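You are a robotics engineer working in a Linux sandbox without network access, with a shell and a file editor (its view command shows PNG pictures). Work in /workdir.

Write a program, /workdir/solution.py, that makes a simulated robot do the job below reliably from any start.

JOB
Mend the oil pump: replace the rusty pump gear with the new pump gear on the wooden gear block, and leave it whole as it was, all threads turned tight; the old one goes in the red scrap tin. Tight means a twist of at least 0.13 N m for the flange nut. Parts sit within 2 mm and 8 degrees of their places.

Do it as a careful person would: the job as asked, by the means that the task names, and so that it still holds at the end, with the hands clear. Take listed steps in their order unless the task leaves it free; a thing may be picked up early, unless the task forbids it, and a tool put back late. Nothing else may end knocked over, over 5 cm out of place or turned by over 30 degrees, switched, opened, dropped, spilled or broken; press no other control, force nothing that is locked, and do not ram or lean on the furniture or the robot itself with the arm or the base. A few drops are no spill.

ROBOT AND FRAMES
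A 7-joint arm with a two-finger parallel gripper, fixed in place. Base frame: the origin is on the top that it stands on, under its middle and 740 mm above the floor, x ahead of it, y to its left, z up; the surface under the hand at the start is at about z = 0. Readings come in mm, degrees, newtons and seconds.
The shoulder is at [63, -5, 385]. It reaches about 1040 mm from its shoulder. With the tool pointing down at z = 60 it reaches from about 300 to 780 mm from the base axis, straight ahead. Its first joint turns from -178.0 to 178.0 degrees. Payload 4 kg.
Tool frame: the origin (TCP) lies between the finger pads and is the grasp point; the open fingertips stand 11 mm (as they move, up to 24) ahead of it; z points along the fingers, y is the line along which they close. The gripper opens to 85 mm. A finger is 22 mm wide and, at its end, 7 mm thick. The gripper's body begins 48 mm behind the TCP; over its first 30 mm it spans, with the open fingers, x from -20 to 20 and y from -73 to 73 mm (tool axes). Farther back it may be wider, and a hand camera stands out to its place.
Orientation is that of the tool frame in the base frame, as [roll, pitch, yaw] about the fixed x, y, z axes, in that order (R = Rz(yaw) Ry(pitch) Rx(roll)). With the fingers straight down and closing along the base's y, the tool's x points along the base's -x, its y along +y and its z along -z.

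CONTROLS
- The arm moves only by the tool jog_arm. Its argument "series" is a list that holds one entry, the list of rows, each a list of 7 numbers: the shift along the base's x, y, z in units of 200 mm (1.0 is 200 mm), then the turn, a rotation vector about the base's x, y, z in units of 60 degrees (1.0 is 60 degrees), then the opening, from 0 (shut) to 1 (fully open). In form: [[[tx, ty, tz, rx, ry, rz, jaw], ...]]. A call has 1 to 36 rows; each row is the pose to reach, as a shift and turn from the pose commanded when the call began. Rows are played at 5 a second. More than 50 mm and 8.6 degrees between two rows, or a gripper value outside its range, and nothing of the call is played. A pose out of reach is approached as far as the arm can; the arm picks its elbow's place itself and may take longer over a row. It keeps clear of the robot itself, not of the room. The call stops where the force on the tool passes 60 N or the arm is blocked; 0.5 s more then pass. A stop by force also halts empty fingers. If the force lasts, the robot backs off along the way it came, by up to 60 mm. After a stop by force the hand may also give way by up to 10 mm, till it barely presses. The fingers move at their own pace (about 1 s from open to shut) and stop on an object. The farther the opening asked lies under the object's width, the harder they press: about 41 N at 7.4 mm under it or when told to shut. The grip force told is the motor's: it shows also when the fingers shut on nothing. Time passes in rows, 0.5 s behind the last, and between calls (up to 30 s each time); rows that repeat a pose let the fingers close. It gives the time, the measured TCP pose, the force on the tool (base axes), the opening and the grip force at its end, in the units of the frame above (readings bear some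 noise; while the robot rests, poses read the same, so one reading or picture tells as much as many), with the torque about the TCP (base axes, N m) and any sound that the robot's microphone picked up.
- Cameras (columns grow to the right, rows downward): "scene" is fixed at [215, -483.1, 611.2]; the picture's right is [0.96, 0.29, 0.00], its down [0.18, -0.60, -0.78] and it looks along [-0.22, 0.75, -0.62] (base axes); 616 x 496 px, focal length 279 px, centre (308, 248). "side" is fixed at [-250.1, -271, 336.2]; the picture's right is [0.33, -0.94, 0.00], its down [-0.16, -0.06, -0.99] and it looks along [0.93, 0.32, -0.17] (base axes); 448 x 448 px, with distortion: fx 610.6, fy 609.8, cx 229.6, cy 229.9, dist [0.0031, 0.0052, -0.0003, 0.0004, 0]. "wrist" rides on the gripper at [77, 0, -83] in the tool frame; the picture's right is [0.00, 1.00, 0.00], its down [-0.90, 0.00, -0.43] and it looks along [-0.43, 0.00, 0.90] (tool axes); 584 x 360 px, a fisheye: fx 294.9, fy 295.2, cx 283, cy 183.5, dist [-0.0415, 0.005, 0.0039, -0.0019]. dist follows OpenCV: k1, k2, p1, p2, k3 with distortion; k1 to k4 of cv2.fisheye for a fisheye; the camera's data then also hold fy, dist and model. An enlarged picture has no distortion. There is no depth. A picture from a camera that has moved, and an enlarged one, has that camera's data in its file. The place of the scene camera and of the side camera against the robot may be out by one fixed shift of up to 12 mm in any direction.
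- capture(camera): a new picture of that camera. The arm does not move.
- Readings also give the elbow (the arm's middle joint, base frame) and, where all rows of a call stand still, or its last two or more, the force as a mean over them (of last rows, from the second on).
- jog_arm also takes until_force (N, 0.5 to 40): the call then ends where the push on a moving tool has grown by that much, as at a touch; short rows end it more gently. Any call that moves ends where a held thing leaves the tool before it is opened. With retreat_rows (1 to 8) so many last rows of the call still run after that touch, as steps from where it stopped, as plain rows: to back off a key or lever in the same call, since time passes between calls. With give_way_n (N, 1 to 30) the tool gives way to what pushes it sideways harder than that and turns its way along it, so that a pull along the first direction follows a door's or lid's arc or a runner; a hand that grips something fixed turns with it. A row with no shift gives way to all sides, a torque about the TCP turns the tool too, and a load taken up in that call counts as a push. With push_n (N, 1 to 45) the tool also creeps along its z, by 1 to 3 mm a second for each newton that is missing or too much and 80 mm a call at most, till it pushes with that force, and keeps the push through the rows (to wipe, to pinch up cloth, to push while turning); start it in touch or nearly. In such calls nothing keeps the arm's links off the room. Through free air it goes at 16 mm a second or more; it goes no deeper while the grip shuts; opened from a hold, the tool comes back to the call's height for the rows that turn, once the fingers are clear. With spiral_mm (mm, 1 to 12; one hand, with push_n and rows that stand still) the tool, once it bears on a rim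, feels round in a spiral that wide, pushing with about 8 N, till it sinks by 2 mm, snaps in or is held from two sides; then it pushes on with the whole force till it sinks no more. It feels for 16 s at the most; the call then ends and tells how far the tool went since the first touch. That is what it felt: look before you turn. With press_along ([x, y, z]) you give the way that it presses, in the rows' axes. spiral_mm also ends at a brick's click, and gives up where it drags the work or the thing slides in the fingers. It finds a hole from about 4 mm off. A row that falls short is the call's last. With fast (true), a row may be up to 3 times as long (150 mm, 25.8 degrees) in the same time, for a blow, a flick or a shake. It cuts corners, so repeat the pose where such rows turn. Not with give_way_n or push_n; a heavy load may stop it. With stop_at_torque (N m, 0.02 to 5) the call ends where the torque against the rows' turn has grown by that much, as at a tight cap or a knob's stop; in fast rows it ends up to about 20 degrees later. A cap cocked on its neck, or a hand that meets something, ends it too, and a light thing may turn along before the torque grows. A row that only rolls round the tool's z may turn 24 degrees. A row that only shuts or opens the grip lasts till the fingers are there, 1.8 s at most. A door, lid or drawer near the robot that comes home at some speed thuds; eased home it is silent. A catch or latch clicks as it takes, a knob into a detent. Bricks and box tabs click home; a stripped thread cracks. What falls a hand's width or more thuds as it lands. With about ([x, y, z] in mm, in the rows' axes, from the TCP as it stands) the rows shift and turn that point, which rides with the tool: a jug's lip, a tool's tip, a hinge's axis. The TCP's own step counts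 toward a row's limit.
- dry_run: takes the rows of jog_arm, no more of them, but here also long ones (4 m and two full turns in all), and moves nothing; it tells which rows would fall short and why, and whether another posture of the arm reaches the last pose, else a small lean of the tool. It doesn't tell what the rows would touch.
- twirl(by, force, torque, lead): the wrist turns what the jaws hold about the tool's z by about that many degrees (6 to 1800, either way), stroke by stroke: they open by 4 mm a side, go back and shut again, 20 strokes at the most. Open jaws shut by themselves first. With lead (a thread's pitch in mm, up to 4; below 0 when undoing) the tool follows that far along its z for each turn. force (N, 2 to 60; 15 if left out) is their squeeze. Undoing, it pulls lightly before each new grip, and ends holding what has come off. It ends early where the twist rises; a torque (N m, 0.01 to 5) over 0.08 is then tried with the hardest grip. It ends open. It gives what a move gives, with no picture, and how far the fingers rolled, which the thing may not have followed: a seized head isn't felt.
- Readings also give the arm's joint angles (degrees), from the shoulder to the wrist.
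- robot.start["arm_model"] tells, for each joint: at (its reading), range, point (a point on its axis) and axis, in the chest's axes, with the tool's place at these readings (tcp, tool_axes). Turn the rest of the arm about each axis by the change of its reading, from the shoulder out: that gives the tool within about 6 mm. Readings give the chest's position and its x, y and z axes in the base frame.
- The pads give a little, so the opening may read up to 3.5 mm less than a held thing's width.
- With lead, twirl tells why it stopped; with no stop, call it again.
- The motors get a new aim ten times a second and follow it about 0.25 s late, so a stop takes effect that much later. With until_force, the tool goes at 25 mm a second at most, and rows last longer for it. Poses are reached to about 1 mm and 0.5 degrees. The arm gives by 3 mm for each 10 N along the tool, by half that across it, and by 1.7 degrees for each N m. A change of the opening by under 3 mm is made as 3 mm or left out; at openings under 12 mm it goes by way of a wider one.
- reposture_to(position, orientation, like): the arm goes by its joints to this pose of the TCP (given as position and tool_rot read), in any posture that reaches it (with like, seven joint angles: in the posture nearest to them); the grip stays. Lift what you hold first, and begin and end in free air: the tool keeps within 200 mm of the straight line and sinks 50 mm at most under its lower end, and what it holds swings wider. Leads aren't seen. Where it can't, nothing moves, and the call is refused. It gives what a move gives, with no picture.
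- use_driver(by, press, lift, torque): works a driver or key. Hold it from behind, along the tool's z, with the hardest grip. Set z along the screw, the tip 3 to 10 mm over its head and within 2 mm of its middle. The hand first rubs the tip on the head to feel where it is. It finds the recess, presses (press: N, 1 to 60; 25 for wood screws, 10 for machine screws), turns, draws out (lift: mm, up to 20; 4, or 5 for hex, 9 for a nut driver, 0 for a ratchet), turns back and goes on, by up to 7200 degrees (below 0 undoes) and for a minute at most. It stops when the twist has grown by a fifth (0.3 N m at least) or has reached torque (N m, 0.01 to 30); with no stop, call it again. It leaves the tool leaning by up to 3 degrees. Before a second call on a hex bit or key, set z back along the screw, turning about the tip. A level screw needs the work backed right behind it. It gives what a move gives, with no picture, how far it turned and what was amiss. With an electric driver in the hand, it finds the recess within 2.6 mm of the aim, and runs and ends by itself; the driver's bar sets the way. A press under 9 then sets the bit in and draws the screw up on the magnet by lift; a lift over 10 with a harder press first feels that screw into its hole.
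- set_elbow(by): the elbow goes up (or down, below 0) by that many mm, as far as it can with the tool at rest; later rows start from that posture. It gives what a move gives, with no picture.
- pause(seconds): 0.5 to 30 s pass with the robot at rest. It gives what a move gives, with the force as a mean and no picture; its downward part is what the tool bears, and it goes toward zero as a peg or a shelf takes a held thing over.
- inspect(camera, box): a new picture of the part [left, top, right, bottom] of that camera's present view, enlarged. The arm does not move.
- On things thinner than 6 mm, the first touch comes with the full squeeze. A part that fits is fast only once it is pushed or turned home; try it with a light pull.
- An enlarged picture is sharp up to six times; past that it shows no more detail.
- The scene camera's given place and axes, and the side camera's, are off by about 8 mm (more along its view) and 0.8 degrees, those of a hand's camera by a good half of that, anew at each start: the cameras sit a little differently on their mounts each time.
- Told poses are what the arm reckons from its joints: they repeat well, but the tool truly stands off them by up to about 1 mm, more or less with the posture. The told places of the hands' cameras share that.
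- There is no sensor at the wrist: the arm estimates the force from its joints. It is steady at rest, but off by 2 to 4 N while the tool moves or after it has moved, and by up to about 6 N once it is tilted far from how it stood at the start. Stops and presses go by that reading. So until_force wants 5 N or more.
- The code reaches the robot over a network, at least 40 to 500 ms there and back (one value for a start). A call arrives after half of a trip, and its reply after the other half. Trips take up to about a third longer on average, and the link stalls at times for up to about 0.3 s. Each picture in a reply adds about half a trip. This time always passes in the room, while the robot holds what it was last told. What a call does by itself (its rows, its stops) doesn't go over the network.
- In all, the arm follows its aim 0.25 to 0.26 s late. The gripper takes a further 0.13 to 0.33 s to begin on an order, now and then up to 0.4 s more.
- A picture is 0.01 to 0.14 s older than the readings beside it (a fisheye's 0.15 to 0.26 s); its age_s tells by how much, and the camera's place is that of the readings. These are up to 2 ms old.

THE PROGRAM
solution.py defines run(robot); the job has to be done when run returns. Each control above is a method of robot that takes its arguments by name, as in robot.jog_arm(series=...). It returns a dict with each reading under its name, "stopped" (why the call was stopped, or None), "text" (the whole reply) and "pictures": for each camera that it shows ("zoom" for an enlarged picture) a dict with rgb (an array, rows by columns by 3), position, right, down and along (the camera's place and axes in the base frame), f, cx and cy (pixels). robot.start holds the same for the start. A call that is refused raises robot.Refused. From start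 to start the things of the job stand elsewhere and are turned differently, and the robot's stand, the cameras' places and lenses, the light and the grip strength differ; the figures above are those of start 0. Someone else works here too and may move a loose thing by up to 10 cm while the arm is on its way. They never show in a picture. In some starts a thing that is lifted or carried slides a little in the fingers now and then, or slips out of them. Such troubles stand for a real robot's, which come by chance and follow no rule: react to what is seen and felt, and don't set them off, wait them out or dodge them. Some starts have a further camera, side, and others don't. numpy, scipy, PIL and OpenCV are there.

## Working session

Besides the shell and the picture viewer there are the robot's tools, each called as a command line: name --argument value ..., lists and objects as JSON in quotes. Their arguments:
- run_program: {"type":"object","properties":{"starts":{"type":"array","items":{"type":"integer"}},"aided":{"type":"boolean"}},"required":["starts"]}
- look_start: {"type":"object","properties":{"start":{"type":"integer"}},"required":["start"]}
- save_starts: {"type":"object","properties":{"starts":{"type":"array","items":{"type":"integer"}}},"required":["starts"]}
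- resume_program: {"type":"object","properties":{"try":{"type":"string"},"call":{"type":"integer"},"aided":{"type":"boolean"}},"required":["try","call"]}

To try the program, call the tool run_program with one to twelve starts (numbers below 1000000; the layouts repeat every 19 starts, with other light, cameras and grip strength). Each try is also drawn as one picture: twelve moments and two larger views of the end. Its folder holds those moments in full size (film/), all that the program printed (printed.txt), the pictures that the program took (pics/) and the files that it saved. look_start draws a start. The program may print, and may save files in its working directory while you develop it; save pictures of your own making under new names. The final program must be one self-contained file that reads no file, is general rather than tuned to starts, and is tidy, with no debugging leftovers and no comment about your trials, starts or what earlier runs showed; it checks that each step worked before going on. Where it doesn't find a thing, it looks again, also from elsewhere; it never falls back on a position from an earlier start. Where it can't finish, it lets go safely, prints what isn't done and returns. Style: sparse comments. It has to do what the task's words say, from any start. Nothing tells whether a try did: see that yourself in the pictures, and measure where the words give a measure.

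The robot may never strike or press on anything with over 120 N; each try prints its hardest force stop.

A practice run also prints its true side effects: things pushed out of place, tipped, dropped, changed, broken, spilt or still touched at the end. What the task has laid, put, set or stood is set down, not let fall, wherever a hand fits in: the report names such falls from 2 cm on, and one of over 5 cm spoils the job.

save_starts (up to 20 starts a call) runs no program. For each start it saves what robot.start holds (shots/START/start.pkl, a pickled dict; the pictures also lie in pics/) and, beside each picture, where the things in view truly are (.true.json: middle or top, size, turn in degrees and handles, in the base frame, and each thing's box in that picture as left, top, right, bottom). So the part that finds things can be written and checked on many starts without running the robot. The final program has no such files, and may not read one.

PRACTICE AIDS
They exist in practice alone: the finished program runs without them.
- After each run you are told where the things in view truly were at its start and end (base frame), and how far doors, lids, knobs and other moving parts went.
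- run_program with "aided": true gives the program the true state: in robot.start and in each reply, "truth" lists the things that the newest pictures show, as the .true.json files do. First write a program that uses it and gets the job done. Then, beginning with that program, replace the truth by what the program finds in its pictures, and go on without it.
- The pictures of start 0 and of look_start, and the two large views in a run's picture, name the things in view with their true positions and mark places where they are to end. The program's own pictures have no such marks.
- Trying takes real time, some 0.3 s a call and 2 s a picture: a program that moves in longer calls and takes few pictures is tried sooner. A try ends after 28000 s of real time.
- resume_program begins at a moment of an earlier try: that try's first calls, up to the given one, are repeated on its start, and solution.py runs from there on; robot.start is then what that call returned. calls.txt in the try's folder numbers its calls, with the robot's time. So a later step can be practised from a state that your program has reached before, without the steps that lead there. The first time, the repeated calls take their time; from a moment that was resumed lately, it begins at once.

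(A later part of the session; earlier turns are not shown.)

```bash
        """Measure how the part sits in the fingers."""
        arm, shape = self.arm, self.part.shape
        pose = arm.pose @ self.held
        view = self.eye.look(pose.p, self.part.size + 8)
        slack = (3, 1, 0.7, 0.3, 1.5, 2)
        best = fit([view], shape, pose, slack, arm.pose.R)
        turns = [Pose(pose.p, turn(a * arm.pose.R[:, 1]) @ pose.R) for a in (0, -4, 4, -8, 8, -13, 13)]
        slid = search([view], shape, turns, patch(np.zeros(3), 8, 0.8, arm.pose.R.T[::2]), most=80)[0][1]
        slid = fit([view], shape, slid, (3, 1, 3, 1, 4, 4), arm.pose.R)
        if agreement([view], shape, slid) > agreement([view], shape, best) + 0.06:
            best = slid
        if agreement([view], shape, best) > 0.3:
            self.held = arm.pose.inv @ best

    def gap(self, pose):
        return (self.arm.pose @ self.held).p[2] - pose.p[2]

    def set_down(self, pose):
        """Lower the held part till it stands, and let go; False if it did not meet its ground there."""
        arm, part = self.arm, self.part
        self.carry(pose.shifted(14 * UP))
        touched = not arm.feel(pose.shifted(-6 * UP) @ self.held.inv, 6)
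        if not touched or self.gap(pose) > 9:
            return False
        part.pose = pose
        self.let_go(part.opening)
        return True

    def places(self, part, turns, near):
        """Poses on bare table where a held part and the hand have room, best first."""
        table, arm = self.bench.table, self.arm
        heights = self.bench.heights(part)
        free = ndimage.distance_transform_edt(table.bare & (heights == 0))
        heights = ndimage.maximum_filter(heights, 15)
        points = table.cells[::10, ::10].reshape(-1, 3)
        points = points[np.abs(arm.radius(points) - 480) < 185]
        options = []
        for cost, R in turns:
            spare = np.min([free[table.index(points + x * flat(R[:, 0]))] - radius for x, radius in part.room], 0)
            costs = cost + norm(points - flat(near)) - 3 * np.minimum(spare, 18)
            options += [(c, grounded(part.shape, R).shifted(p)) for c, p in zip(costs[spare > 0], points[spare > 0])]
        for _, pose in sorted(options, key=lambda option: option[0]):
            tool = pose @ self.held.inv
            if self.comfortable(tool) and self.clash(heights, tool, part.opening) < 1.5 and arm.reaches(tool):
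                yield pose

    def lay(self, part, choices):
        """Set the held part down at the first good place that the choices give."""
        for _ in range(3):
            pose = next(choices(), None)
            if pose is None:
                break
            if self.set_down(pose):
                return
            self.bench.table.bare &= norm(self.bench.table.cells - flat(pose.p)) > 40
        raise Trouble(f"there is no room to put the {part.name} down")

    def park(self, part):
        yaw = part.seat.yaw if isinstance(part, Lid) else (self.arm.aim @ self.held).yaw
        turns = [(abs(a) / 2, spin(yaw + a)) for a in (0, 30, -30, 60, -60, 90, -90)]
        self.lay(part, lambda: self.places(part, turns, part.seat.p))

    def right(self, part):
        """Lay a part that is held askew down nearer to upright, its upper end towards the arm."""
        arm, pose = self.arm, part.pose
        upright = spin(-heading(pose.axis)) @ pose.R
        near = arm.hub + np.clip(arm.radius(pose.p), 480, 600) * unit(arm.bearing(pose.p))

        def choices():
            for tilt in part.stages:
                R = turn((0, tilt - lean(pose.axis), 0)) @ upright
                turns = [(abs(a), spin(arm.bearing(near) + 180 + a) @ R) for a in (0, 35, -35, 65, -65)]
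                for place in self.places(part, turns, near):
                    if tilt == 0 or arm.radius(place.p) > 420:
                        yield place

        self.lay(part, choices)
        part.sure = False

    def insert(self, seat, entry, slack):
        """Lower the held part from entry above its seat till it is within slack of it."""
        arm = self.arm
        self.carry(seat.shifted(entry * UP))
        for attempt in range(5):
            self.check_hold()
            arm.fly(between(arm.aim, seat.shifted(entry * UP) @ self.held.inv))
            for _ in range(3):
                arm.feel(seat.shifted(-3.5 * UP) @ self.held.inv, 8)
                stuck = self.gap(seat)
                if stuck < slack:
                    return
                if attempt > 0:
                    arm.spiral()
                if self.gap(seat) > stuck - 1.5:
                    break
                seat = Pose(flat((arm.pose @ self.held).p, seat.p[2]), seat.R)
            arm.fly(between(arm.aim, arm.aim.shifted((entry - self.gap(seat)) * UP), 12))
        raise Trouble(f"the {self.part.name} would not go into its place")

    def transfer(self, part, put):
        """Take a part and put it, starting again wherever it slips from the fingers."""
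        for _ in range(6):
            try:
                if self.part is not part:
                    self.take(part)
                return put(part)
            except Slipped:
                self.lose(part)
        raise Trouble(f"the {part.name} keeps slipping from the fingers")

    def lose(self, part):
        pose = self.arm.pose @ self.held
        ground = self.bench.heights(part)[self.bench.table.index(pose.p)]
        part.pose, part.sure = grounded(part.shape, pose.R).shifted(flat(pose.p, ground)), False
        self.let_go(part.opening)
E
cat > p8_job.py <<'E'
# ---------------------------------------------------------------- the job

THREAD = 9.0
TWIST = 0.25


class Job:
    def __init__(self, robot):
        self.bench = Bench(robot)
        self.hand = Hand(self.bench)
        self.arm, self.eye = self.bench.arm, self.bench.eye

    def seat(self, x, z):
        return self.bench.pump @ Pose(np.array([x, 0, z]), EYE)

    def look_round(self):
        self.bench.take_bearings()
        self.nuts = [Nut("flange nut", nut_shape(), self.seat(x, NUT_Z), self.seat(x, NUT_Z)) for x in (STUD_X, -STUD_X)]
        self.cover = Lid("pump cover", cover_shape(), self.seat(0, COVER_Z), 4, ends_alike=False)
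        self.plate = Lid("wear plate", plate_shape(), self.seat(0, PLATE_Z), -1.5, ends_alike=True)
        self.bench.parts += [*self.nuts, self.cover, self.plate]

    def read_nut(self, nut):
        """See how high a nut sits on its stud and how it is turned; False if it is not there."""
        self.bench.hover(nut.seat.p, LOW + 5, np.clip(self.arm.roll(self.arm.aim), -100, 100))
        view = self.eye.look(nut.seat.p + 10 * UP, 24)
        pose = search([view], nut.shape, nut.perches(), patch(np.zeros(3), 0.6, 0.6))[0][1]
        pose = fit([view], nut.shape, Pose(flat(nut.seat.p, pose.p[2]), pose.R), (0.3, 0.3, 3, 0.1, 0.1, 10), reach=1.5)
        nut.pose, nut.sure = Pose(flat(nut.seat.p, pose.p[2]), spin(pose.yaw)), agreement([view], nut.shape, pose) > 0.3
        return nut.sure

    def spin_nut(self, nut, sense, strokes):
        """Half turns that follow the thread (sense 1 undoes); they end early at a twist, and with the jaws shut."""
        arm = self.arm
        grip = min(nut.grips(nut.pose), key=lambda grip: abs(arm.roll(nut.pose @ grip.tool) + 90 * sense))
        start = nut.pose @ grip.tool
        if norm(arm.aim.p - start.p) > 5:
            arm.travel(start.shifted(22 * UP), LOW, nut.opening)
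            if not arm.feel(start):
                raise Trouble("the fingers did not get round the nut")
        for stroke in range(strokes):
            sweep = [Pose(start.p, spin(sense * angle) @ start.R) for angle in np.linspace(0, 180, 9)]
            if stroke or norm(rotvec(arm.aim.R @ start.R.T)) > 20:
                arm.play([arm.aim] + [Pose(arm.aim.p, pose.R) for pose in sweep[-2::-1]] + [start], nut.opening)
            arm.grip(0)
            if abs(arm.width - nut.width) > 5:
                raise Trouble("the fingers did not close on the nut")
            if not arm.play(sweep[1:], **({"stop_at_torque": TWIST} if sense < 0 else {})):
                break
            start = start.shifted(sense * PITCH / 2 * UP)
            nut.pose = nut.pose.shifted(sense * PITCH / 2 * UP)
        return (Pose(np.zeros(3), spin(180)) @ grip.tool).inv

    def undo_nut(self, nut):
        arm, hand = self.arm, self.hand
        if not self.read_nut(nut):
            raise Trouble("a nut was not seen on its stud")
        nut.pose = Pose(nut.seat.p, nut.pose.R)
        for strokes in (13, 2, 2, 3):
            hand.held = self.spin_nut(nut, 1, strokes)
            hand.part, arm.held_width, top = nut, arm.width, arm.aim
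            try:
                if arm.feel(top.shifted(7 * UP), 8):
                    break
                arm.fly([top])
            except Slipped:
                hand.lose(nut)
                break
            hand.part = arm.held_width = None
        else:
            raise Trouble("a nut would not come off")
        hand.transfer(nut, hand.park)

    def start_nut(self, nut):
        hand = self.hand
        yaw = (self.arm.aim @ hand.held).yaw + self.arm.bearing(nut.seat.p) - self.arm.bearing(self.arm.aim.p)
        hand.insert(Pose(nut.seat.p + THREAD * UP, spin(yaw)), 12, 3)
        hand.let_go(nut.opening)

    def do_up_nut(self, nut):
        arm = self.arm
        self.hand.transfer(nut, self.start_nut)
        tight = False
        for _ in range(5):
            if not self.read_nut(nut) or nut.pose.p[2] > NUT_Z + THREAD + 3:
                nut.sure = False
                self.hand.transfer(nut, self.start_nut)
                continue
            height = nut.pose.p[2] - NUT_Z
            if tight and height < 1.5:
                nut.pose = Pose(nut.seat.p, nut.pose.R)
                return
            self.spin_nut(nut, -1, max(0, round(2 * min(height, THREAD) / PITCH) - 2))
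            reply = arm.read(arm.robot.twirl(by=720, lead=PITCH, torque=TWIST, force=20), reset=True)
            arm.jaw, tight = arm.width, "rose to the torque" in reply["text"]
            self.hand.let_go(nut.opening)
        raise Trouble("a nut would not tighten")

    def read_gears(self):
        """The poses of the gears in the open pump, each with how well it is seen and how brown it is."""
        bench, shape = self.bench, gear_shape()
        bench.hover(bench.pump.p, LOW + 5, wrap(bench.pump.yaw - self.arm.bearing(bench.pump.p), 180))
        view = self.eye.look(bench.pump.p + 55 * UP, 55)
        found = []
        for x in (GEAR_X, -GEAR_X):
            seat = self.seat(x, GEAR_Z)
            pose = search([view], gear_face_shape(), [Pose(seat.p, spin(a)) for a in range(0, 36, 3)],
                          patch(np.zeros(3), 1.5, 0.5))[0][1]
            pose = fit([view], gear_face_shape(), pose, (1, 1, 0.2, 0.2, 0.2, 5), reach=1)
            face = pose.at(np.vstack([np.c_[circle(r), np.full(40, z)] for r, z in ((9.5, 10), (3, 28))]))
            r, _, b = np.median(view.sample(view.colours(), view.project(face)), axis=0)
            found.append((Pose(seat.p, spin(pose.yaw)), agreement([view], gear_face_shape(), pose), r - b))
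        return shape, found

    def lift_out_rusty_gear(self):
        shape, found = self.read_gears()
        (good, _, grey), (rusty, _, brown) = sorted(found, key=lambda item: item[2])
        if brown - grey < 0.25:
            raise Trouble("neither gear looks rusty")
        self.good = Gear("sound gear", shape, good, good)
        self.rusty = Gear("rusty gear", shape, rusty, rusty)
        self.new = Gear("new gear", shape, None, rusty)
        self.bench.parts += [self.good, self.rusty, self.new]
        self.tin = self.find_tin()
        self.hand.transfer(self.rusty, self.scrap)

    def see_tin(self, guess):
        view, shape = self.eye.look(guess + 20 * UP, 150), tin_shape()
        floor = box_points((-50, -40, 10), (50, 40, 10), 10)
        rests = [Pose(np.zeros(3), spin(yaw)) for yaw in range(0, 180, 5)]
        _, pose = search([view], shape, rests, patch(guess, 45, 2.5))[0]
        shown = view.shows(view.project(pose.at(floor)))
        return pose if view.tinted(pose.at(floor), red).sum() > max(0.7 * shown.sum(), 20) else None

    def find_tin(self):
        bench = self.bench
        for survey in bench.surveys(self.new):
            for guess in survey.blobs(survey.red, 60, 2):
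                bench.hover(guess, MIDDLE)
                pose = self.see_tin(guess)
                if pose is not None:
                    return pose
        raise Trouble("the scrap tin was not found")

    def scrap(self, gear):
        hand = self.hand
        for _ in range(3):
            yaw = (self.arm.aim @ hand.held).yaw + self.arm.bearing(self.tin.p) - self.arm.bearing(self.arm.aim.p)
            hand.carry(Pose(self.tin.p + (CARRY + 28) * UP, spin(yaw)))
            tin = self.see_tin(self.tin.p)
            if tin is not None and hand.set_down(Pose(tin.p + 32 * UP, spin(yaw))):
                self.tin = tin
                return
            hand.park(gear)
            self.tin = self.find_tin()
            hand.take(gear)
        raise Trouble("the rusty gear could not be set into the tin")

    def mesh(self, gear):
        hand, pump = self.hand, self.bench.pump
        along = self.arm.bearing(gear.seat.p) + wrap(pump.yaw - self.arm.bearing(gear.seat.p), 180)
        offset = (Pose(np.zeros(3), down(along)) @ hand.held).yaw
        yaw = offset + wrap(2 * pump.yaw + 18 - self.good.pose.yaw - offset, 36)
        hand.insert(Pose(gear.seat.p, spin(yaw)), 44, 2)
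        gear.pose = Pose(gear.seat.p, spin(yaw))
        hand.let_go(gear.opening)

    def fit_new_gear(self):
        for _ in range(3):
            self.hand.transfer(self.new, self.mesh)
            if all(score > 0.3 for _, score, _ in self.read_gears()[1]):
                return
            self.new.sure = False
        raise Trouble("the new gear does not sit in the pump")

    def lay_on(self, lid):
        hand, seat = self.hand, lid.seat
        if abs(self.arm.roll(seat @ hand.held.inv)) > 120:
            seat = Pose(seat.p, seat.R @ spin(180))
        hand.insert(seat, CARRY - 2 - seat.at(lid.shape.hull)[:, 2].min(), 1.5)
        lid.pose = seat
        hand.let_go(lid.opening)

    def fit_lid(self, lid):
        for _ in range(3):
            self.hand.transfer(lid, self.lay_on)
            lid.sure = False
            if self.bench.examine(lid, lid.pose) and norm(lid.pose.p - lid.seat.p) < 2.2 and lean(lid.pose.axis) < 2:
                return
        raise Trouble(f"the {lid.name} does not sit on the pump")

    def steps(self):
        return [("finding the pump", self.look_round),
                ("taking off the first nut", lambda: self.undo_nut(self.nuts[0])),
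                ("taking off the second nut", lambda: self.undo_nut(self.nuts[1])),
                ("taking off the cover", lambda: self.hand.transfer(self.cover, self.hand.park)),
                ("taking off the wear plate", lambda: self.hand.transfer(self.plate, self.hand.park)),
                ("scrapping the rusty gear", self.lift_out_rusty_gear),
                ("fitting the new gear", self.fit_new_gear),
                ("fitting the wear plate", lambda: self.fit_lid(self.plate)),
                ("fitting the cover", lambda: self.fit_lid(self.cover)),
                ("tightening the first nut", lambda: self.do_up_nut(self.nuts[0])),
                ("tightening the second nut", lambda: self.do_up_nut(self.nuts[1]))]

    def withdraw(self):
        """Put down what the hand holds and lift it clear."""
        arm, hand = self.arm, self.hand
        try:
            if hand.part is not None:
                hand.park(hand.part)
        except Slipped:
            pass
        if arm.jaw == 0:
            arm.grip(min(arm.width + 12, OPEN))
        arm.fly(between(arm.aim, Pose(flat(arm.aim.p, max(arm.aim.p[2], MIDDLE)), arm.aim.R), 25))


def run(robot):
    job = Job(robot)
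    steps = job.steps()
    try:
        while steps:
            steps[0][1]()
            steps.pop(0)
        print("The pump is mended.")
    except (Trouble, robot.Refused) as trouble:
        print(f"Stopped: {trouble}. Not done: {', '.join(name for name, _ in steps)}.")
    try:
        job.withdraw()
    except (Trouble, robot.Refused) as trouble:
        print(f"The hand is not clear: {trouble}.")
E
python - <<'E'
s=open('p4_arm.py').read()
s=s.replace("def travel(self, goal, level, jaw=None):","def travel(self, goal, level, jaw=None, rise=38):").replace('''        rise = between(self.aim, start) if start.p[2] > self.aim.p[2] + 0.5 else []
        path = rise + self.arc(start, end) + (between(end, goal) if end.p[2] > goal.p[2] else [])
        self.fly(path, [self.jaw] * len(rise) + [self.jaw if jaw is None else jaw] * (len(path) - len(rise)))''','''        lift = between(self.aim, start, rise) if start.p[2] > self.aim.p[2] + 0.5 else []
        path = self.arc(start, end) + (between(end, goal) if end.p[2] > goal.p[2] else [])
        self.fly(lift + path, [self.jaw] * len(lift) + [self.jaw if jaw is None else jaw] * len(path))''')
s=s.replace('''    def grip(self, width):''','''    def spiral(self):
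        """Feel round for the hole under what the tool bears on."""
        self.read(self.robot.jog_arm(series=self.rows([self.aim] * 2, [self.jaw] * 2), push_n=8, spiral_mm=3), reset=True)

    def grip(self, width):''')
open('p4_arm.py','w').write(s)
s=open('p3_parts.py').read()
s=s.replace('''def gear_shape():
    flank = np.array([(12.3, 1.2, 0), (16.5, 1.2, 0), (20.9, 0.2, 0)])
    tooth = np.vstack([flank * (1, -1, 1), flank[::-1], 12.3 * unit(18)])
    teeth = np.vstack([tooth @ spin(a).T for a in range(0, 360, 36)])[:, :2]
    shape = Shape((21, 21), -28, 28, 1.5)
    shape.fill(teeth, -10, 10)
    shape.ring(teeth, -10, 10)
    for a in range(0, 360, 36):
        shape.stroke([20.9 * unit(a) + z * UP for z in (-10, 10)])
    shape.cylinder(6.5, -27.5, -10)
    shape.cylinder(6.5, 10, 27.5)
    shape.ring(circle(5.5), -28, 28)
    shape.ring(circle(6.5), -10, 10)
    return shape
''','''def gear_teeth():
    flank = np.array([(12.3, 1.2, 0), (16.5, 1.2, 0), (20.9, 0.2, 0)])
    tooth = np.vstack([flank * (1, -1, 1), flank[::-1], 12.3 * unit(18)])
    return np.vstack([tooth @ spin(a).T for a in range(0, 360, 36)])[:, :2]


def gear_face_shape():
    """The upper end of a gear: all that shows of it in its pocket."""
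    shape = Shape((21, 21), -28, 28, 1.5)
    shape.fill(gear_teeth(), -10, 10)
    shape.ring(gear_teeth(), 10)
    shape.cylinder(6.5, 10, 28)
    shape.ring(circle(5.5), 28)
    return shape


def gear_shape():
    shape = gear_face_shape()
    shape.ring(gear_teeth(), -10)
    for a in range(0, 360, 36):
        shape.stroke([20.9 * unit(a) + z * UP for z in (-10, 10)])
    shape.cylinder(6.5, -28, -10)
    shape.ring(circle(5.5), -28)
    shape.ring(circle(6.5), -10, 10)
    return shape
''')
open('p3_parts.py','w').write(s)
E
git init -q 2>/dev/null; mv p6_job.py p6_bench.py
cat > traced.py <<'E'
for n in ('calibrate',): _wrap(globals(),n,False)
_agree=agreement
def agreement(v,s,p):
    r=_agree(v,s,p)
    if _sys._getframe(1).f_code.co_name in('examine','confirm','check_hold','read_nut','read_gears','find_pump','take_bearings'): _notes.append('%.2f'%r)
    return r
_notes=[]
def _tr(part):
    L=_robot[0].L; key={'flange nut':'flange nut','pump cover':'pump cover','wear plate':'wear plate'}.get(part.name,'rusty' if 'rusty' in part.name else 'pump gear')
    for e in L[::-1]:
        if e[2].get('pictures'):
            c=[t for t in e[2].get('truth') or [] if key in t['name'] and (key!='pump gear' or 'rusty' not in t['name'])]
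            if part.pose is not None: c.sort(key=lambda t:norm(np.array(t['centre'])-part.pose.p))
            return ' '.join('true(%d %d %d y%d l%d)'%(*t['centre'],t['yaw'],t['tilt']) for t in c[:1 if part.sure else 2])
def _after(owner,name,what):
    f=getattr(owner,name)
    def _h(s,*a,**k):
        _notes.clear(); r=f(s,*a,**k); _say(name,*what(s,r,*a),*_notes); return r
    setattr(owner,name,_h)
_after(Bench,'examine',lambda s,r,p,g:(g,r,p.pose,_tr(p)))
_after(Bench,'guesses',lambda s,r,p,sv,odd:(odd,*sum([[a,b] for a,b in r[:4]],[])))
_after(Hand,'confirm',lambda s,r,p:(r,p.pose,_tr(p)))
_after(Hand,'check_hold',lambda s,r:(s.held.p,'lean',lean(-s.held.axis),'yaw',s.held.yaw))
_after(Hand,'choose_grip',lambda s,r,p:(p.pose@r[0].tool,r[0].skew,r[1]))
_after(Job,'read_nut',lambda s,r,p:(r,p.pose,_tr(p)))
_after(Job,'read_gears',lambda s,r:sum([list(x) for x in r[1]],[]))
for n in ('find_pump','tiles','hunt'): _wrap(Bench,n,n=='hunt')
for n in ('transfer','right','insert','lose'): _wrap(Hand,n,True)
_wrap(Hand,'set_down',False)
for n in ('undo_nut','do_up_nut'): _wrap(Job,n,True)
_wrap(Job,'see_tin',False); _wrap(Job,'spin_nut',False)
E
cat > t11.py <<'E'
from t10 import *
import time
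D=loadtiles(); ims=[]
for name,d in list(D.items()):
    b=Bench(Replay(name)); b.pump=d['pump']; t0=time.time()
    b.table=Survey(d['tiles'],b.pump.p,360); b.fixed=b.table.relief((b.body,b.pump)); b.clutter=b.table.coloured&(ndimage.maximum_filter(b.fixed,21)==0)
    g=Gear('g',gear_shape(),None,b.pump@Pose(np.array([18,0,42.]),EYE)); t1=time.time()
    G=b.guesses(g,b.table,False)
    print(name,d['gear']['centre'],d['gear']['tilt'],[(round(float(s),2),p.p.round(1).tolist(),round(lean(p.axis))) for s,p in G[:3]],round(t1-t0,1),round(time.time()-t1,1))
    im=np.dstack([b.table.bare*255,b.clutter*255,(b.fixed>0)*120+b.table.red*255]).astype(np.uint8); ims.append(im)
sheet(ims,'v/a.png',4,400)
E
python build.py && python t11.py
```

```text
1495 lines
runs/012_start22 [224.0, 397.0, 20.0] 90 [(0.46, [-8.2, 629.4, 14.3], 86), (0.32, [222.5, 397.6, 19.5], 85), (0.32, [222.4, 397.5, 20.0], 85)] 1.5 15.8
runs/013_start19 [325.0, 103.0, 28.0] 0 [(0.43, [326.1, 102.7, 28.7], 1), (0.43, [326.1, 102.7, 28.7], 1), (0.35, [705.5, 25.4, 15.7], 87)] 1.4 15.2
runs/013_start23 [354.0, 558.0, 28.0] 0 [(0.39, [355.3, 559.0, 28.5], 4), (0.39, [355.4, 559.1, 28.0], 4), (0.33, [457.8, 631.2, 19.0], 64)] 1.3 15.6
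runs/013_start27 [333.0, 155.0, 28.0] 0 [(0.52, [332.3, 155.5, 27.2], 0), (0.51, [332.3, 155.5, 27.3], 0), (0.33, [114.4, 440.6, 20.7], 69)] 1.4 15.2
runs/013_start33 [635.0, -333.0, 28.0] 0 [(0.36, [635.9, -332.5, 30.8], 4), (0.31, [636.8, -331.9, 29.9], 2), (0.3, [658.1, -469.0, 18.8], 93)] 1.3 15.2
runs/013_start34 [122.0, 363.0, 22.0] 127 [(0.41, [492.2, 547.3, 48.0], 93), (0.35, [122.1, 363.8, 24.8], 54), (0.35, [122.1, 363.9, 24.8], 54)] 1.3 13.9
runs/013_start37 [297.0, 55.0, 28.0] 0 [(0.51, [297.4, 55.7, 28.8], 1), (0.51, [297.4, 55.7, 28.8], 1), (0.27, [21.7, 449.9, 21.8], 88)] 1.4 15.6
```

View /workdir/v/a.png

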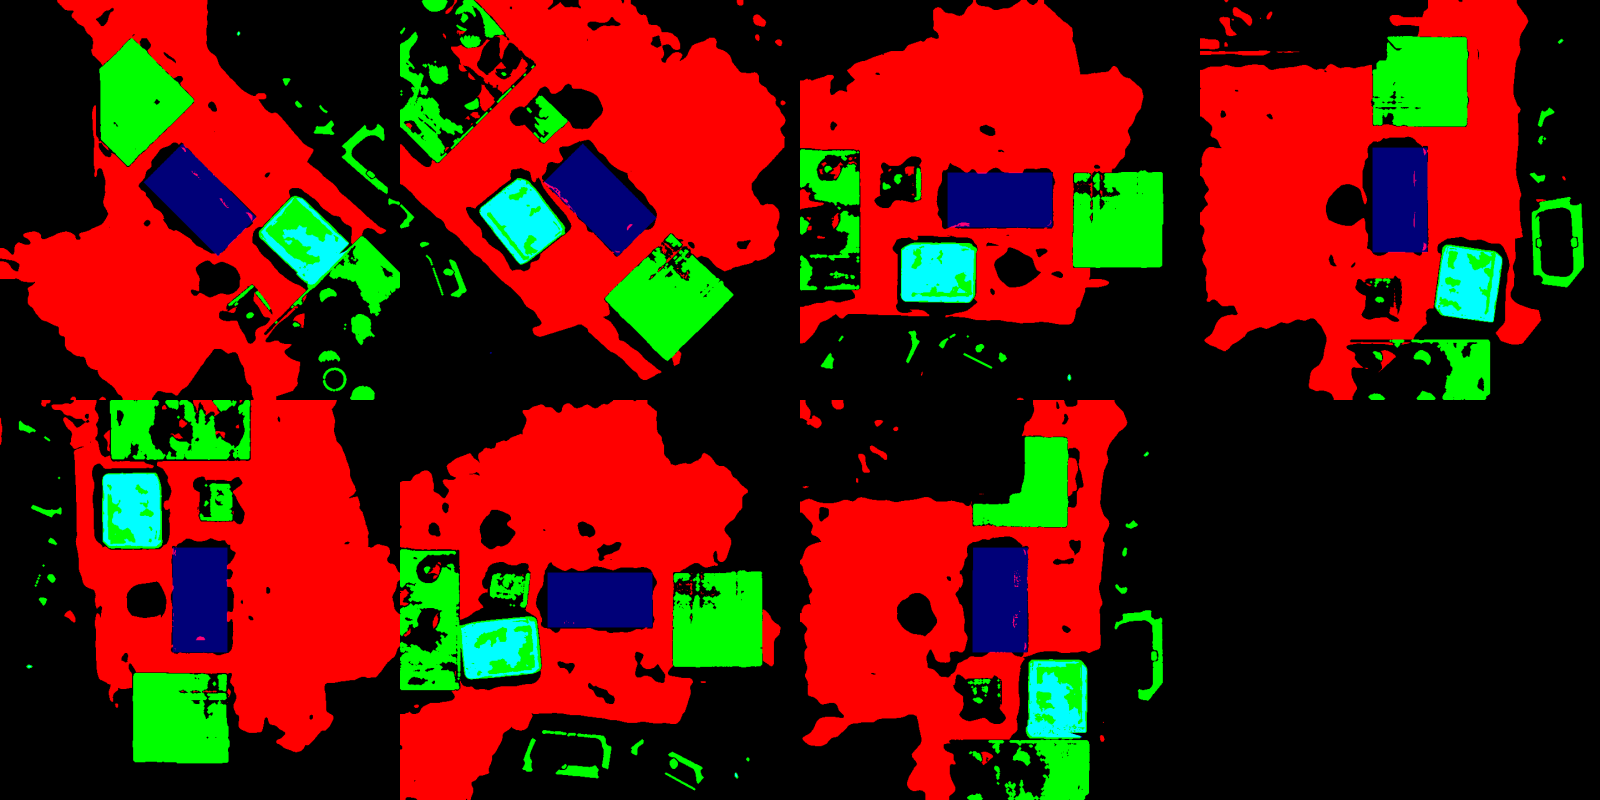

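```bash
cd /workdir; ls; wc -l p*.py shim.py traced.py; cat p1_base.py p2_vision.py
```

```text
aided.py
build.py
dev.py
exp.py
lib0.py
lib1.py
logs.py
mont.py
p1_base.py
p2_vision.py
p3_parts.py
p4_arm.py
p5_table.py
p6_bench.py
p7_hand.py
p8_job.py
pics
replay.py
runs
shim.py
shots
solution.py
start0
t1.py
t10.py
t11.py
t2.py
t3.py
t4.py
t5.py
t6.py
t7.py
t8.py
t9.py
tr.sh
traced.py
v
   95 p1_base.py
  300 p2_vision.py
  212 p3_parts.py
  140 p4_arm.py
   63 p5_table.py
  151 p6_bench.py
  210 p7_hand.py
  231 p8_job.py
   50 shim.py
   31 traced.py
 1483 total
"""Mend the oil pump: take it apart, swap the rusty gear for the new one, and rebuild it."""
import itertools
from collections import namedtuple
from functools import cached_property

import cv2
import numpy as np
from scipy import ndimage
from scipy.spatial.transform import Rotation

UP = np.array([0.0, 0.0, 1.0])
EYE = np.eye(3)
OPEN = 85.0


class Trouble(Exception):
    """The job cannot go on."""


# ---------------------------------------------------------------- geometry

def wrap(angle, period=360):
    return (angle + period / 2) % period - period / 2


def unit(angle):
    return np.array([np.cos(np.radians(angle)), np.sin(np.radians(angle)), 0.0])


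def heading(v):
    return float(np.degrees(np.arctan2(v[1], v[0])))


def flat(p, z=0.0):
    return np.array([p[0], p[1], z], float)


def norm(v):
    return np.linalg.norm(v, axis=-1)


def turn(v):
    return Rotation.from_rotvec(np.asarray(v, float), degrees=True).as_matrix()


def rotvec(R):
    return Rotation.from_matrix(R).as_rotvec(degrees=True)


def spin(angle):
    return turn(angle * UP)


def lean(axis):
    return float(np.degrees(np.arccos(np.clip(axis[2], -1, 1))))


def down(yaw):
    """Tool axes with the fingers straight down and the camera on the side of yaw."""
    return np.column_stack([unit(yaw), unit(yaw - 90), -UP])


def blurred(image, sigma):
    return cv2.GaussianBlur(np.float32(image), (0, 0), sigma)


def grid(*axes):
    return np.stack(np.meshgrid(*axes, indexing="ij"), -1).reshape(-1, len(axes)).astype(float)


def box_points(low, high, step):
    return grid(*[np.linspace(a, b, int(np.ceil((b - a) / step)) + 1) for a, b in zip(low, high)])


class Pose(namedtuple("Pose", "p R")):
    def __matmul__(self, other):
        return Pose(self.at(other.p), self.R @ other.R)

    def at(self, points):
        return np.asarray(points, float) @ self.R.T + self.p

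    def shifted(self, shift):
        return Pose(self.p + shift, self.R)

    @property
    def inv(self):
        return Pose(-self.R.T @ self.p, self.R.T)

    @property
    def yaw(self):
        return heading(self.R[:, 0])

    @property
    def axis(self):
        return self.R[:, 2]


# ---------------------------------------------------------------- shapes

def circle(radius, x=0.0, y=0.0, corners=40, start=0.0):
    a = np.radians(start + np.arange(corners) * 360 / corners)
    return np.column_stack([x + radius * np.cos(a), y + radius * np.sin(a)])


def rounded(length, width, radius):
    a = np.radians(np.linspace(0, 90, 7))
    quarter = np.column_stack([length / 2 + radius * (np.cos(a) - 1), width / 2 + radius * (np.sin(a) - 1)])
    return np.vstack([quarter, quarter[::-1] * [-1, 1], -quarter, quarter[::-1] * [1, -1]])


class Shape:
    """A solid made of prisms, with the edges that a camera sees of it."""
    CELL = 0.5

    def __init__(self, half, low, high, spacing):
        self.corner = np.array([-half[0] - 1.0, -half[1] - 1.0, low - 1.0])
        size = np.array([2 * half[0], 2 * half[1], high - low]) + 2
        self.solid = np.zeros(np.ceil(size / self.CELL).astype(int), bool)
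        self.spacing = spacing
        self.points, self.tangents = np.zeros((0, 3)), np.zeros((0, 3))
        self.cylinders = []
        self.hull = np.zeros((0, 3))

    def fill(self, outline, z0, z1, solid=True):
        mask = np.zeros(self.solid.shape[:2], np.uint8)
        cells = (outline - self.corner[:2]) / self.CELL - 0.5
        cv2.fillPoly(mask, [np.round(cells[:, ::-1] * 16).astype(np.int32)], 1, shift=4)
        mask = (cv2.erode if solid else cv2.dilate)(mask, np.ones((3, 3), np.uint8))
        k0, k1 = ((np.array([z0 + 0.4, z1 - 0.4]) - self.corner[2]) / self.CELL).round().astype(int)
        self.solid[mask > 0, max(k0 - 2 * (not solid), 0):k1 + 2 * (not solid)] = solid
        if solid:
            self.hull = np.vstack([self.hull] + [np.c_[outline, np.full(len(outline), z)] for z in (z0, z1)])

    @cached_property
    def skin(self):
        coarse = self.solid[::2, ::2, ::2]
        return (np.argwhere(coarse & ~ndimage.binary_erosion(coarse)) * 2 + 0.5) * self.CELL + self.corner

    def stroke(self, path):
        path = np.asarray(path, float)
        steps = np.diff(path, axis=0)
        ends = np.r_[0, np.cumsum(norm(steps))]
        count = max(1, round(ends[-1] / self.spacing))
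        along = (np.arange(count) + 0.5) * ends[-1] / count
        i = np.searchsorted(ends, along) - 1
        tangents = steps[i] / norm(steps[i])[:, None]
        self.points = np.vstack([self.points, path[i] + tangents * (along - ends[i])[:, None]])
        self.tangents = np.vstack([self.tangents, tangents])

    def ring(self, outline, *heights):
        for z in heights:
            self.stroke([(x, y, z) for x, y in np.vstack([outline, outline[:1]])])

    def cylinder(self, radius, z0, z1, x=0.0):
        self.fill(circle(radius, x), z0, z1)
        self.cylinders.append((x, radius, np.arange(z0 + 1, z1 - 0.5, self.spacing)))

    def edges(self, eye, most):
        """Edge points and their directions that are in sight from eye (own frame)."""
        points, tangents = [self.points], [self.tangents]
        for x, radius, heights in self.cylinders:
            d = eye[:2] - (x, 0)
            if norm(d) > 3 * radius:
                for side in (-1, 1):
                    foot = radius * unit(heading(d) + side * np.degrees(np.arccos(radius / norm(d)))) + (x, 0, 0)
                    points.append(foot + heights[:, None] * UP)
                    tangents.append(np.tile(UP, (len(heights), 1)))
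        some = slice(None, None, len(self.points) // (2 * most) + 1)
        points, tangents = np.vstack(points)[some], np.vstack(tangents)[some]
        rays = (eye - points) / norm(eye - points)[:, None]
        probes = points[:, None] + rays[:, None] * (0.8 + np.arange(30) ** 1.22)[:, None]
        cells = np.clip(((probes - self.corner) / self.CELL).astype(int), 0, np.array(self.solid.shape) - 1)
        seen = ~self.solid[cells[..., 0], cells[..., 1], cells[..., 2]].any(1)
        seen &= np.abs((rays * tangents).sum(1)) < 0.96
        return points[seen], tangents[seen]


# ---------------------------------------------------------------- pictures

def finger_tip(width):
    """How far the fingertips stand ahead of the TCP."""
    return 24.3 - 57.15 * (1 - np.sqrt(1 - (width / 114.3 - 0.103) ** 2))


def finger_boxes(width):
    """Boxes (tool frame) round the pad, the finger and the links on the +y side."""
    y, z = width / 2, finger_tip(width)
    return [((-11, y, z - 38), (11, y + 7, z)),
            ((-8, y + 7, z - 45), (8, y + 15, z - 3)),
            ((-20, y, z - 60), (20, y + 30, z - 36)),
            ((-20, min(y, 12), -85), (20, max(y + 32, 62), z - 55))]


class View:
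    """A picture with its camera and its field of edge directions."""

    def __init__(self, picture, mount=None, tool=None, width=None):
        self.rgb = np.asarray(picture["rgb"])
        self.lens = {k: v for k, v in picture.items() if k != "rgb"}
        axes = np.column_stack([picture["right"], picture["down"], picture["along"]])
        self.told = Pose(np.array(picture["position"], float) if tool is None else tool.p,
                         Rotation.from_matrix(axes).as_matrix())
        self.camera = self.told if mount is None else self.told @ mount
        self.clear = np.ones(self.rgb.shape[:2], np.uint8)
        if tool is not None:
            self.hide_fingers(tool, width)
        self.fields = {}

    def hide_fingers(self, tool, width):
        for (low, high), side in itertools.product(finger_boxes(width), (1, -1)):
            pixels = self.project(tool.at(box_points(low, high, 15) * (1, side, 1)))
            cv2.fillConvexPoly(self.clear, cv2.convexHull(np.clip(pixels, -5000, 5000).astype(np.int32)), 0)
        self.clear = cv2.erode(self.clear, np.ones((9, 9), np.uint8))

    def project(self, points):
        return np.stack(lens_pixels(self.lens, *np.moveaxis(self.camera.inv.at(points), -1, 0)), -1)

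    def scale(self, point):
        """Pixels per mm at a point."""
        return self.lens["f"] / max(self.camera.inv.at(point)[2], 20.0)

    def sample(self, image, pixels):
        table = np.atleast_2d(pixels).astype(np.float32)
        values = cv2.remap(image, table.reshape(-1, *table.shape[-2:]), None, cv2.INTER_LINEAR)
        return values.reshape(pixels.shape[:-1] + image.shape[2:])

    def shows(self, pixels):
        h, w = self.clear.shape
        u, v = np.moveaxis(np.clip(pixels, -1, 9999).round().astype(int), -1, 0)
        return (u > 2) & (v > 2) & (u < w - 3) & (v < h - 3) & (self.clear[v.clip(0, h - 1), u.clip(0, w - 1)] > 0)

    def field(self, blur):
        """Edge direction as a double-angle vector whose length saturates at 1."""
        blur = round(blur * 2) / 2
        if blur not in self.fields:
            if "tensor" not in self.fields:
                image = cv2.GaussianBlur(np.log(self.rgb.astype(np.float32) + 25), (0, 0), 1.0)
                gx, gy = (cv2.Sobel(image, cv2.CV_32F, *d, scale=1 / 8) for d in ((1, 0), (0, 1)))
                self.fields["tensor"] = np.dstack([(gx * gx - gy * gy).sum(2), 2 * (gx * gy).sum(2),
                                                   (gx * gx + gy * gy).sum(2)]) * self.clear[..., None]
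            tensor = cv2.GaussianBlur(self.fields["tensor"], (0, 0), max(blur, 0.5))
            power = tensor[..., 2]
            floor = 2 * np.median(power[self.clear > 0]) + 2 * cv2.GaussianBlur(power, (0, 0), 2 * blur + 3) ** 0.5 * 0.012
            self.fields[blur] = tensor[..., :2] / (power + floor + 1e-5)[..., None]
        return self.fields[blur]

    def outline(self, shape, pose, most=1000):
        """Edge points of a shape at a pose: place, pixel and normal in the picture."""
        points, tangents = shape.edges(pose.inv.at(self.camera.p), most)
        points = pose.at(points)
        pixels = self.project(points)
        along = self.project(points + 0.2 * tangents @ pose.R.T) - pixels
        return points, pixels, along[:, ::-1] * (-1, 1) / (norm(along)[:, None] + 1e-9)

    def colours(self):
        """Colours with the cast of the light taken out, as logarithms."""
        if "colours" not in self.fields:
            image = np.log(cv2.GaussianBlur(self.rgb.astype(np.float32), (0, 0), 0.8) + 6)
            tint = image - image.mean(2, keepdims=True)
            lit = (self.clear > 0) & (image.mean(2) > 3.6)
            self.fields["colours"] = image - np.median(tint[lit] if lit.any() else tint[0], axis=0)
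        return self.fields["colours"]

    def tinted(self, points, test):
        """Which points show a colour that passes a test of its red, green and blue logarithms."""
        pixels = self.project(points)
        return test(*np.moveaxis(self.sample(self.colours(), pixels), -1, 0)) & self.shows(pixels)


def green(r, g, b):
    return (g - r > 0.25) & (g > b)


def red(r, g, b):
    return (r - g > 0.7) & (g - b < 0.25)


def lens_pixels(lens, x, y, z):
    if lens.get("model") == "fisheye":
        r = np.hypot(x, y) + 1e-6
        t = np.arctan2(r, z)
        k = t * (1 + sum(float(c) * t ** (2 * i + 2) for i, c in enumerate(lens["dist"]))) / r
    else:
        k = 1 / np.maximum(z, 1e-3)
    return (x * k * float(lens["f"]) + float(lens["cx"] - 0.5),
            y * k * float(lens.get("fy", lens["f"])) + float(lens["cy"] - 0.5))


def doubled(normals):
    return np.column_stack([normals[:, 0] ** 2 - normals[:, 1] ** 2, 2 * normals[:, 0] * normals[:, 1]])


def edge_gaps(view, shape, pose, reach):
    """For each edge point: the gap (mm) to the likeliest edge in the picture, its weight and its gradient."""
    points, pixels, normals = view.outline(shape, pose)
    seen = view.shows(pixels)
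    points, pixels, normals = points[seen], pixels[seen], normals[seen]
    if len(points) < 8:
        return np.zeros((0, 3)), np.zeros((0, 3)), np.zeros(0), np.zeros(0)
    scale = view.scale(pose.p)
    span = max(2.0, reach * scale)
    steps = np.arange(-np.ceil(2 * span) - 1, np.ceil(2 * span) + 2)
    profile = (view.sample(view.field(1), pixels[:, None] + normals[:, None] * steps[:, None])
               * doubled(normals)[:, None]).sum(2)
    left, mid, right = profile[:, :-2], profile[:, 1:-1], profile[:, 2:]
    merit = mid * ((mid >= left) & (mid > right)) * np.exp(-0.5 * (steps[1:-1] / span) ** 2)
    best = np.arange(len(points)), merit.argmax(1)
    bend = np.minimum(left[best] + right[best] - 2 * mid[best], -1e-6)
    gaps = steps[1:-1][best[1]] + np.clip(0.5 * (left[best] - right[best]) / bend, -0.5, 0.5)
    slopes = np.column_stack([((view.project(points + 0.1 * d) - pixels) * normals).sum(1) for d in EYE]) * 10
    return points, slopes / scale, gaps / scale, np.clip(merit[best], 0, 1) ** 2


def agreement(views, shape, pose):
    """How well the pictures bear out a shape at a pose: about 0 for chance, 1 at best."""
    total, count, wanted = 0.0, 0, 0
    for view in views:
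        _, pixels, normals = view.outline(shape, pose)
        seen = view.shows(pixels)
        if seen.any():
            field = view.field(max(1.0, 0.2 * view.scale(pose.p)))
            total += (view.sample(field, pixels[seen]) * doubled(normals[seen])).sum()
        count, wanted = count + seen.sum(), wanted + len(seen)
    return total / max(count, 0.4 * wanted, 1)


def patch(centre, half, step, axes=EYE[:2]):
    """A square of points round a centre."""
    offsets = np.arange(-round(half / step), round(half / step) + 1) * step
    return (grid(offsets, offsets) @ axes + centre).reshape(len(offsets), -1, 3)


def search(views, shape, rests, places, keep=1, most=140):
    """The likeliest poses of a shape, with their scores, among its rests shifted to a patch of places."""
    centre, blur = places[len(places) // 2, len(places) // 2], 0.6 * np.median(norm(np.diff(places, axis=0)))
    shifts = (places - centre).reshape(-1, 3)
    found = []
    for rest in rests:
        pose, total, count = rest.shifted(centre), np.zeros(len(shifts)), 1
        for view in views:
            points, _, normals = view.outline(shape, pose, most)
            if len(points):
                local, moved = np.float32(view.camera.inv.at(points)), np.float32(shifts @ view.camera.R)
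                pixels = lens_pixels(view.lens, *[moved[:, i, None] + local[:, i] for i in range(3)])
                field = cv2.remap(view.field(max(1.0, blur * view.scale(centre))), *pixels, cv2.INTER_LINEAR)
                total += field.reshape(len(shifts), -1) @ np.float32(doubled(normals)).ravel()
                count += len(points)
        best = total.argmax()
        found.append((total[best] / count, pose.shifted(shifts[best])))
    return sorted(found, key=lambda item: -item[0])[:keep]


def fit(views, shape, pose, slack, axes=EYE, reach=2.0):
    """Pull a shape's edges onto the pictures; slack: play in mm and degrees along and about axes."""
    start, stiffness = pose, 1 / np.maximum(np.asarray(slack, float), 1e-3) ** 2
    for span in np.geomspace(reach, 0.35, 9):
        moved = np.r_[(pose.p - start.p) @ axes, rotvec(pose.R @ start.R.T) @ axes]
        normal, push = np.diag(stiffness), -stiffness * moved
        for view in views:
            points, slopes, gaps, weights = edge_gaps(view, shape, pose, span)
            rows = np.hstack([slopes @ axes, np.radians(np.cross(points - pose.p, slopes)) @ axes])
            weighted = rows.T * weights / (0.3 + span * span)
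            normal, push = normal + weighted @ rows, push + weighted @ gaps
        step = np.linalg.solve(normal, push)
        pose = Pose(pose.p + axes @ step[:3], turn(axes @ step[3:]) @ pose.R)
    return pose


def calibrate(views, shape, pose, mount):
    """Find an upright shape's place and the hand camera's mount together."""
    nominal = mount
    rests = [Pose(z * UP, spin(pose.yaw + a)) for a in (-2, 0, 2) for z in range(-20, 21, 4)]
    seen = np.concatenate([search([view], shape, rests, patch(pose.p, 24, 1.5))[0][1].p for view in views])
    rows = np.vstack([np.c_[EYE[:, :2], -view.camera.R] for view in views])
    weights = np.ones(len(seen))
    for _ in range(6):
        solution = np.linalg.lstsq(rows * weights[:, None], seen * weights, rcond=None)[0]
        weights = np.repeat(1 / (2 + norm((seen - rows @ solution).reshape(-1, 3))), 3)
    pose, mount = Pose(flat(solution), pose.R), mount @ Pose(solution[2:], EYE)
    stiffness = 1 / np.array([100, 100, 1e-3, 1e-3, 1e-3, 100, 6, 6, 6, 0.6, 0.6, 0.6]) ** 2
    for span in np.geomspace(3, 0.35, 14):
        error = nominal.inv @ mount
        normal, push = np.diag(stiffness), -stiffness * np.r_[np.zeros(6), error.p, rotvec(error.R)]
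        for view in views:
            camera = view.camera = view.told @ mount
            points, slopes, gaps, weights = edge_gaps(view, shape, pose, span)
            rows = np.hstack([slopes, np.radians(np.cross(points - pose.p, slopes)), -slopes @ camera.R,
                              -np.radians(np.cross(points - camera.p, slopes)) @ camera.R])
            weighted = rows.T * weights / (0.3 + span * span)
            normal, push = normal + weighted @ rows, push + weighted @ gaps
        step = np.linalg.solve(normal, push)
        pose, mount = Pose(pose.p + step[:3], spin(step[5]) @ pose.R), mount @ Pose(step[6:9], turn(step[9:]))
    for view in views:
        view.camera = view.told @ mount
    return pose, mount
```

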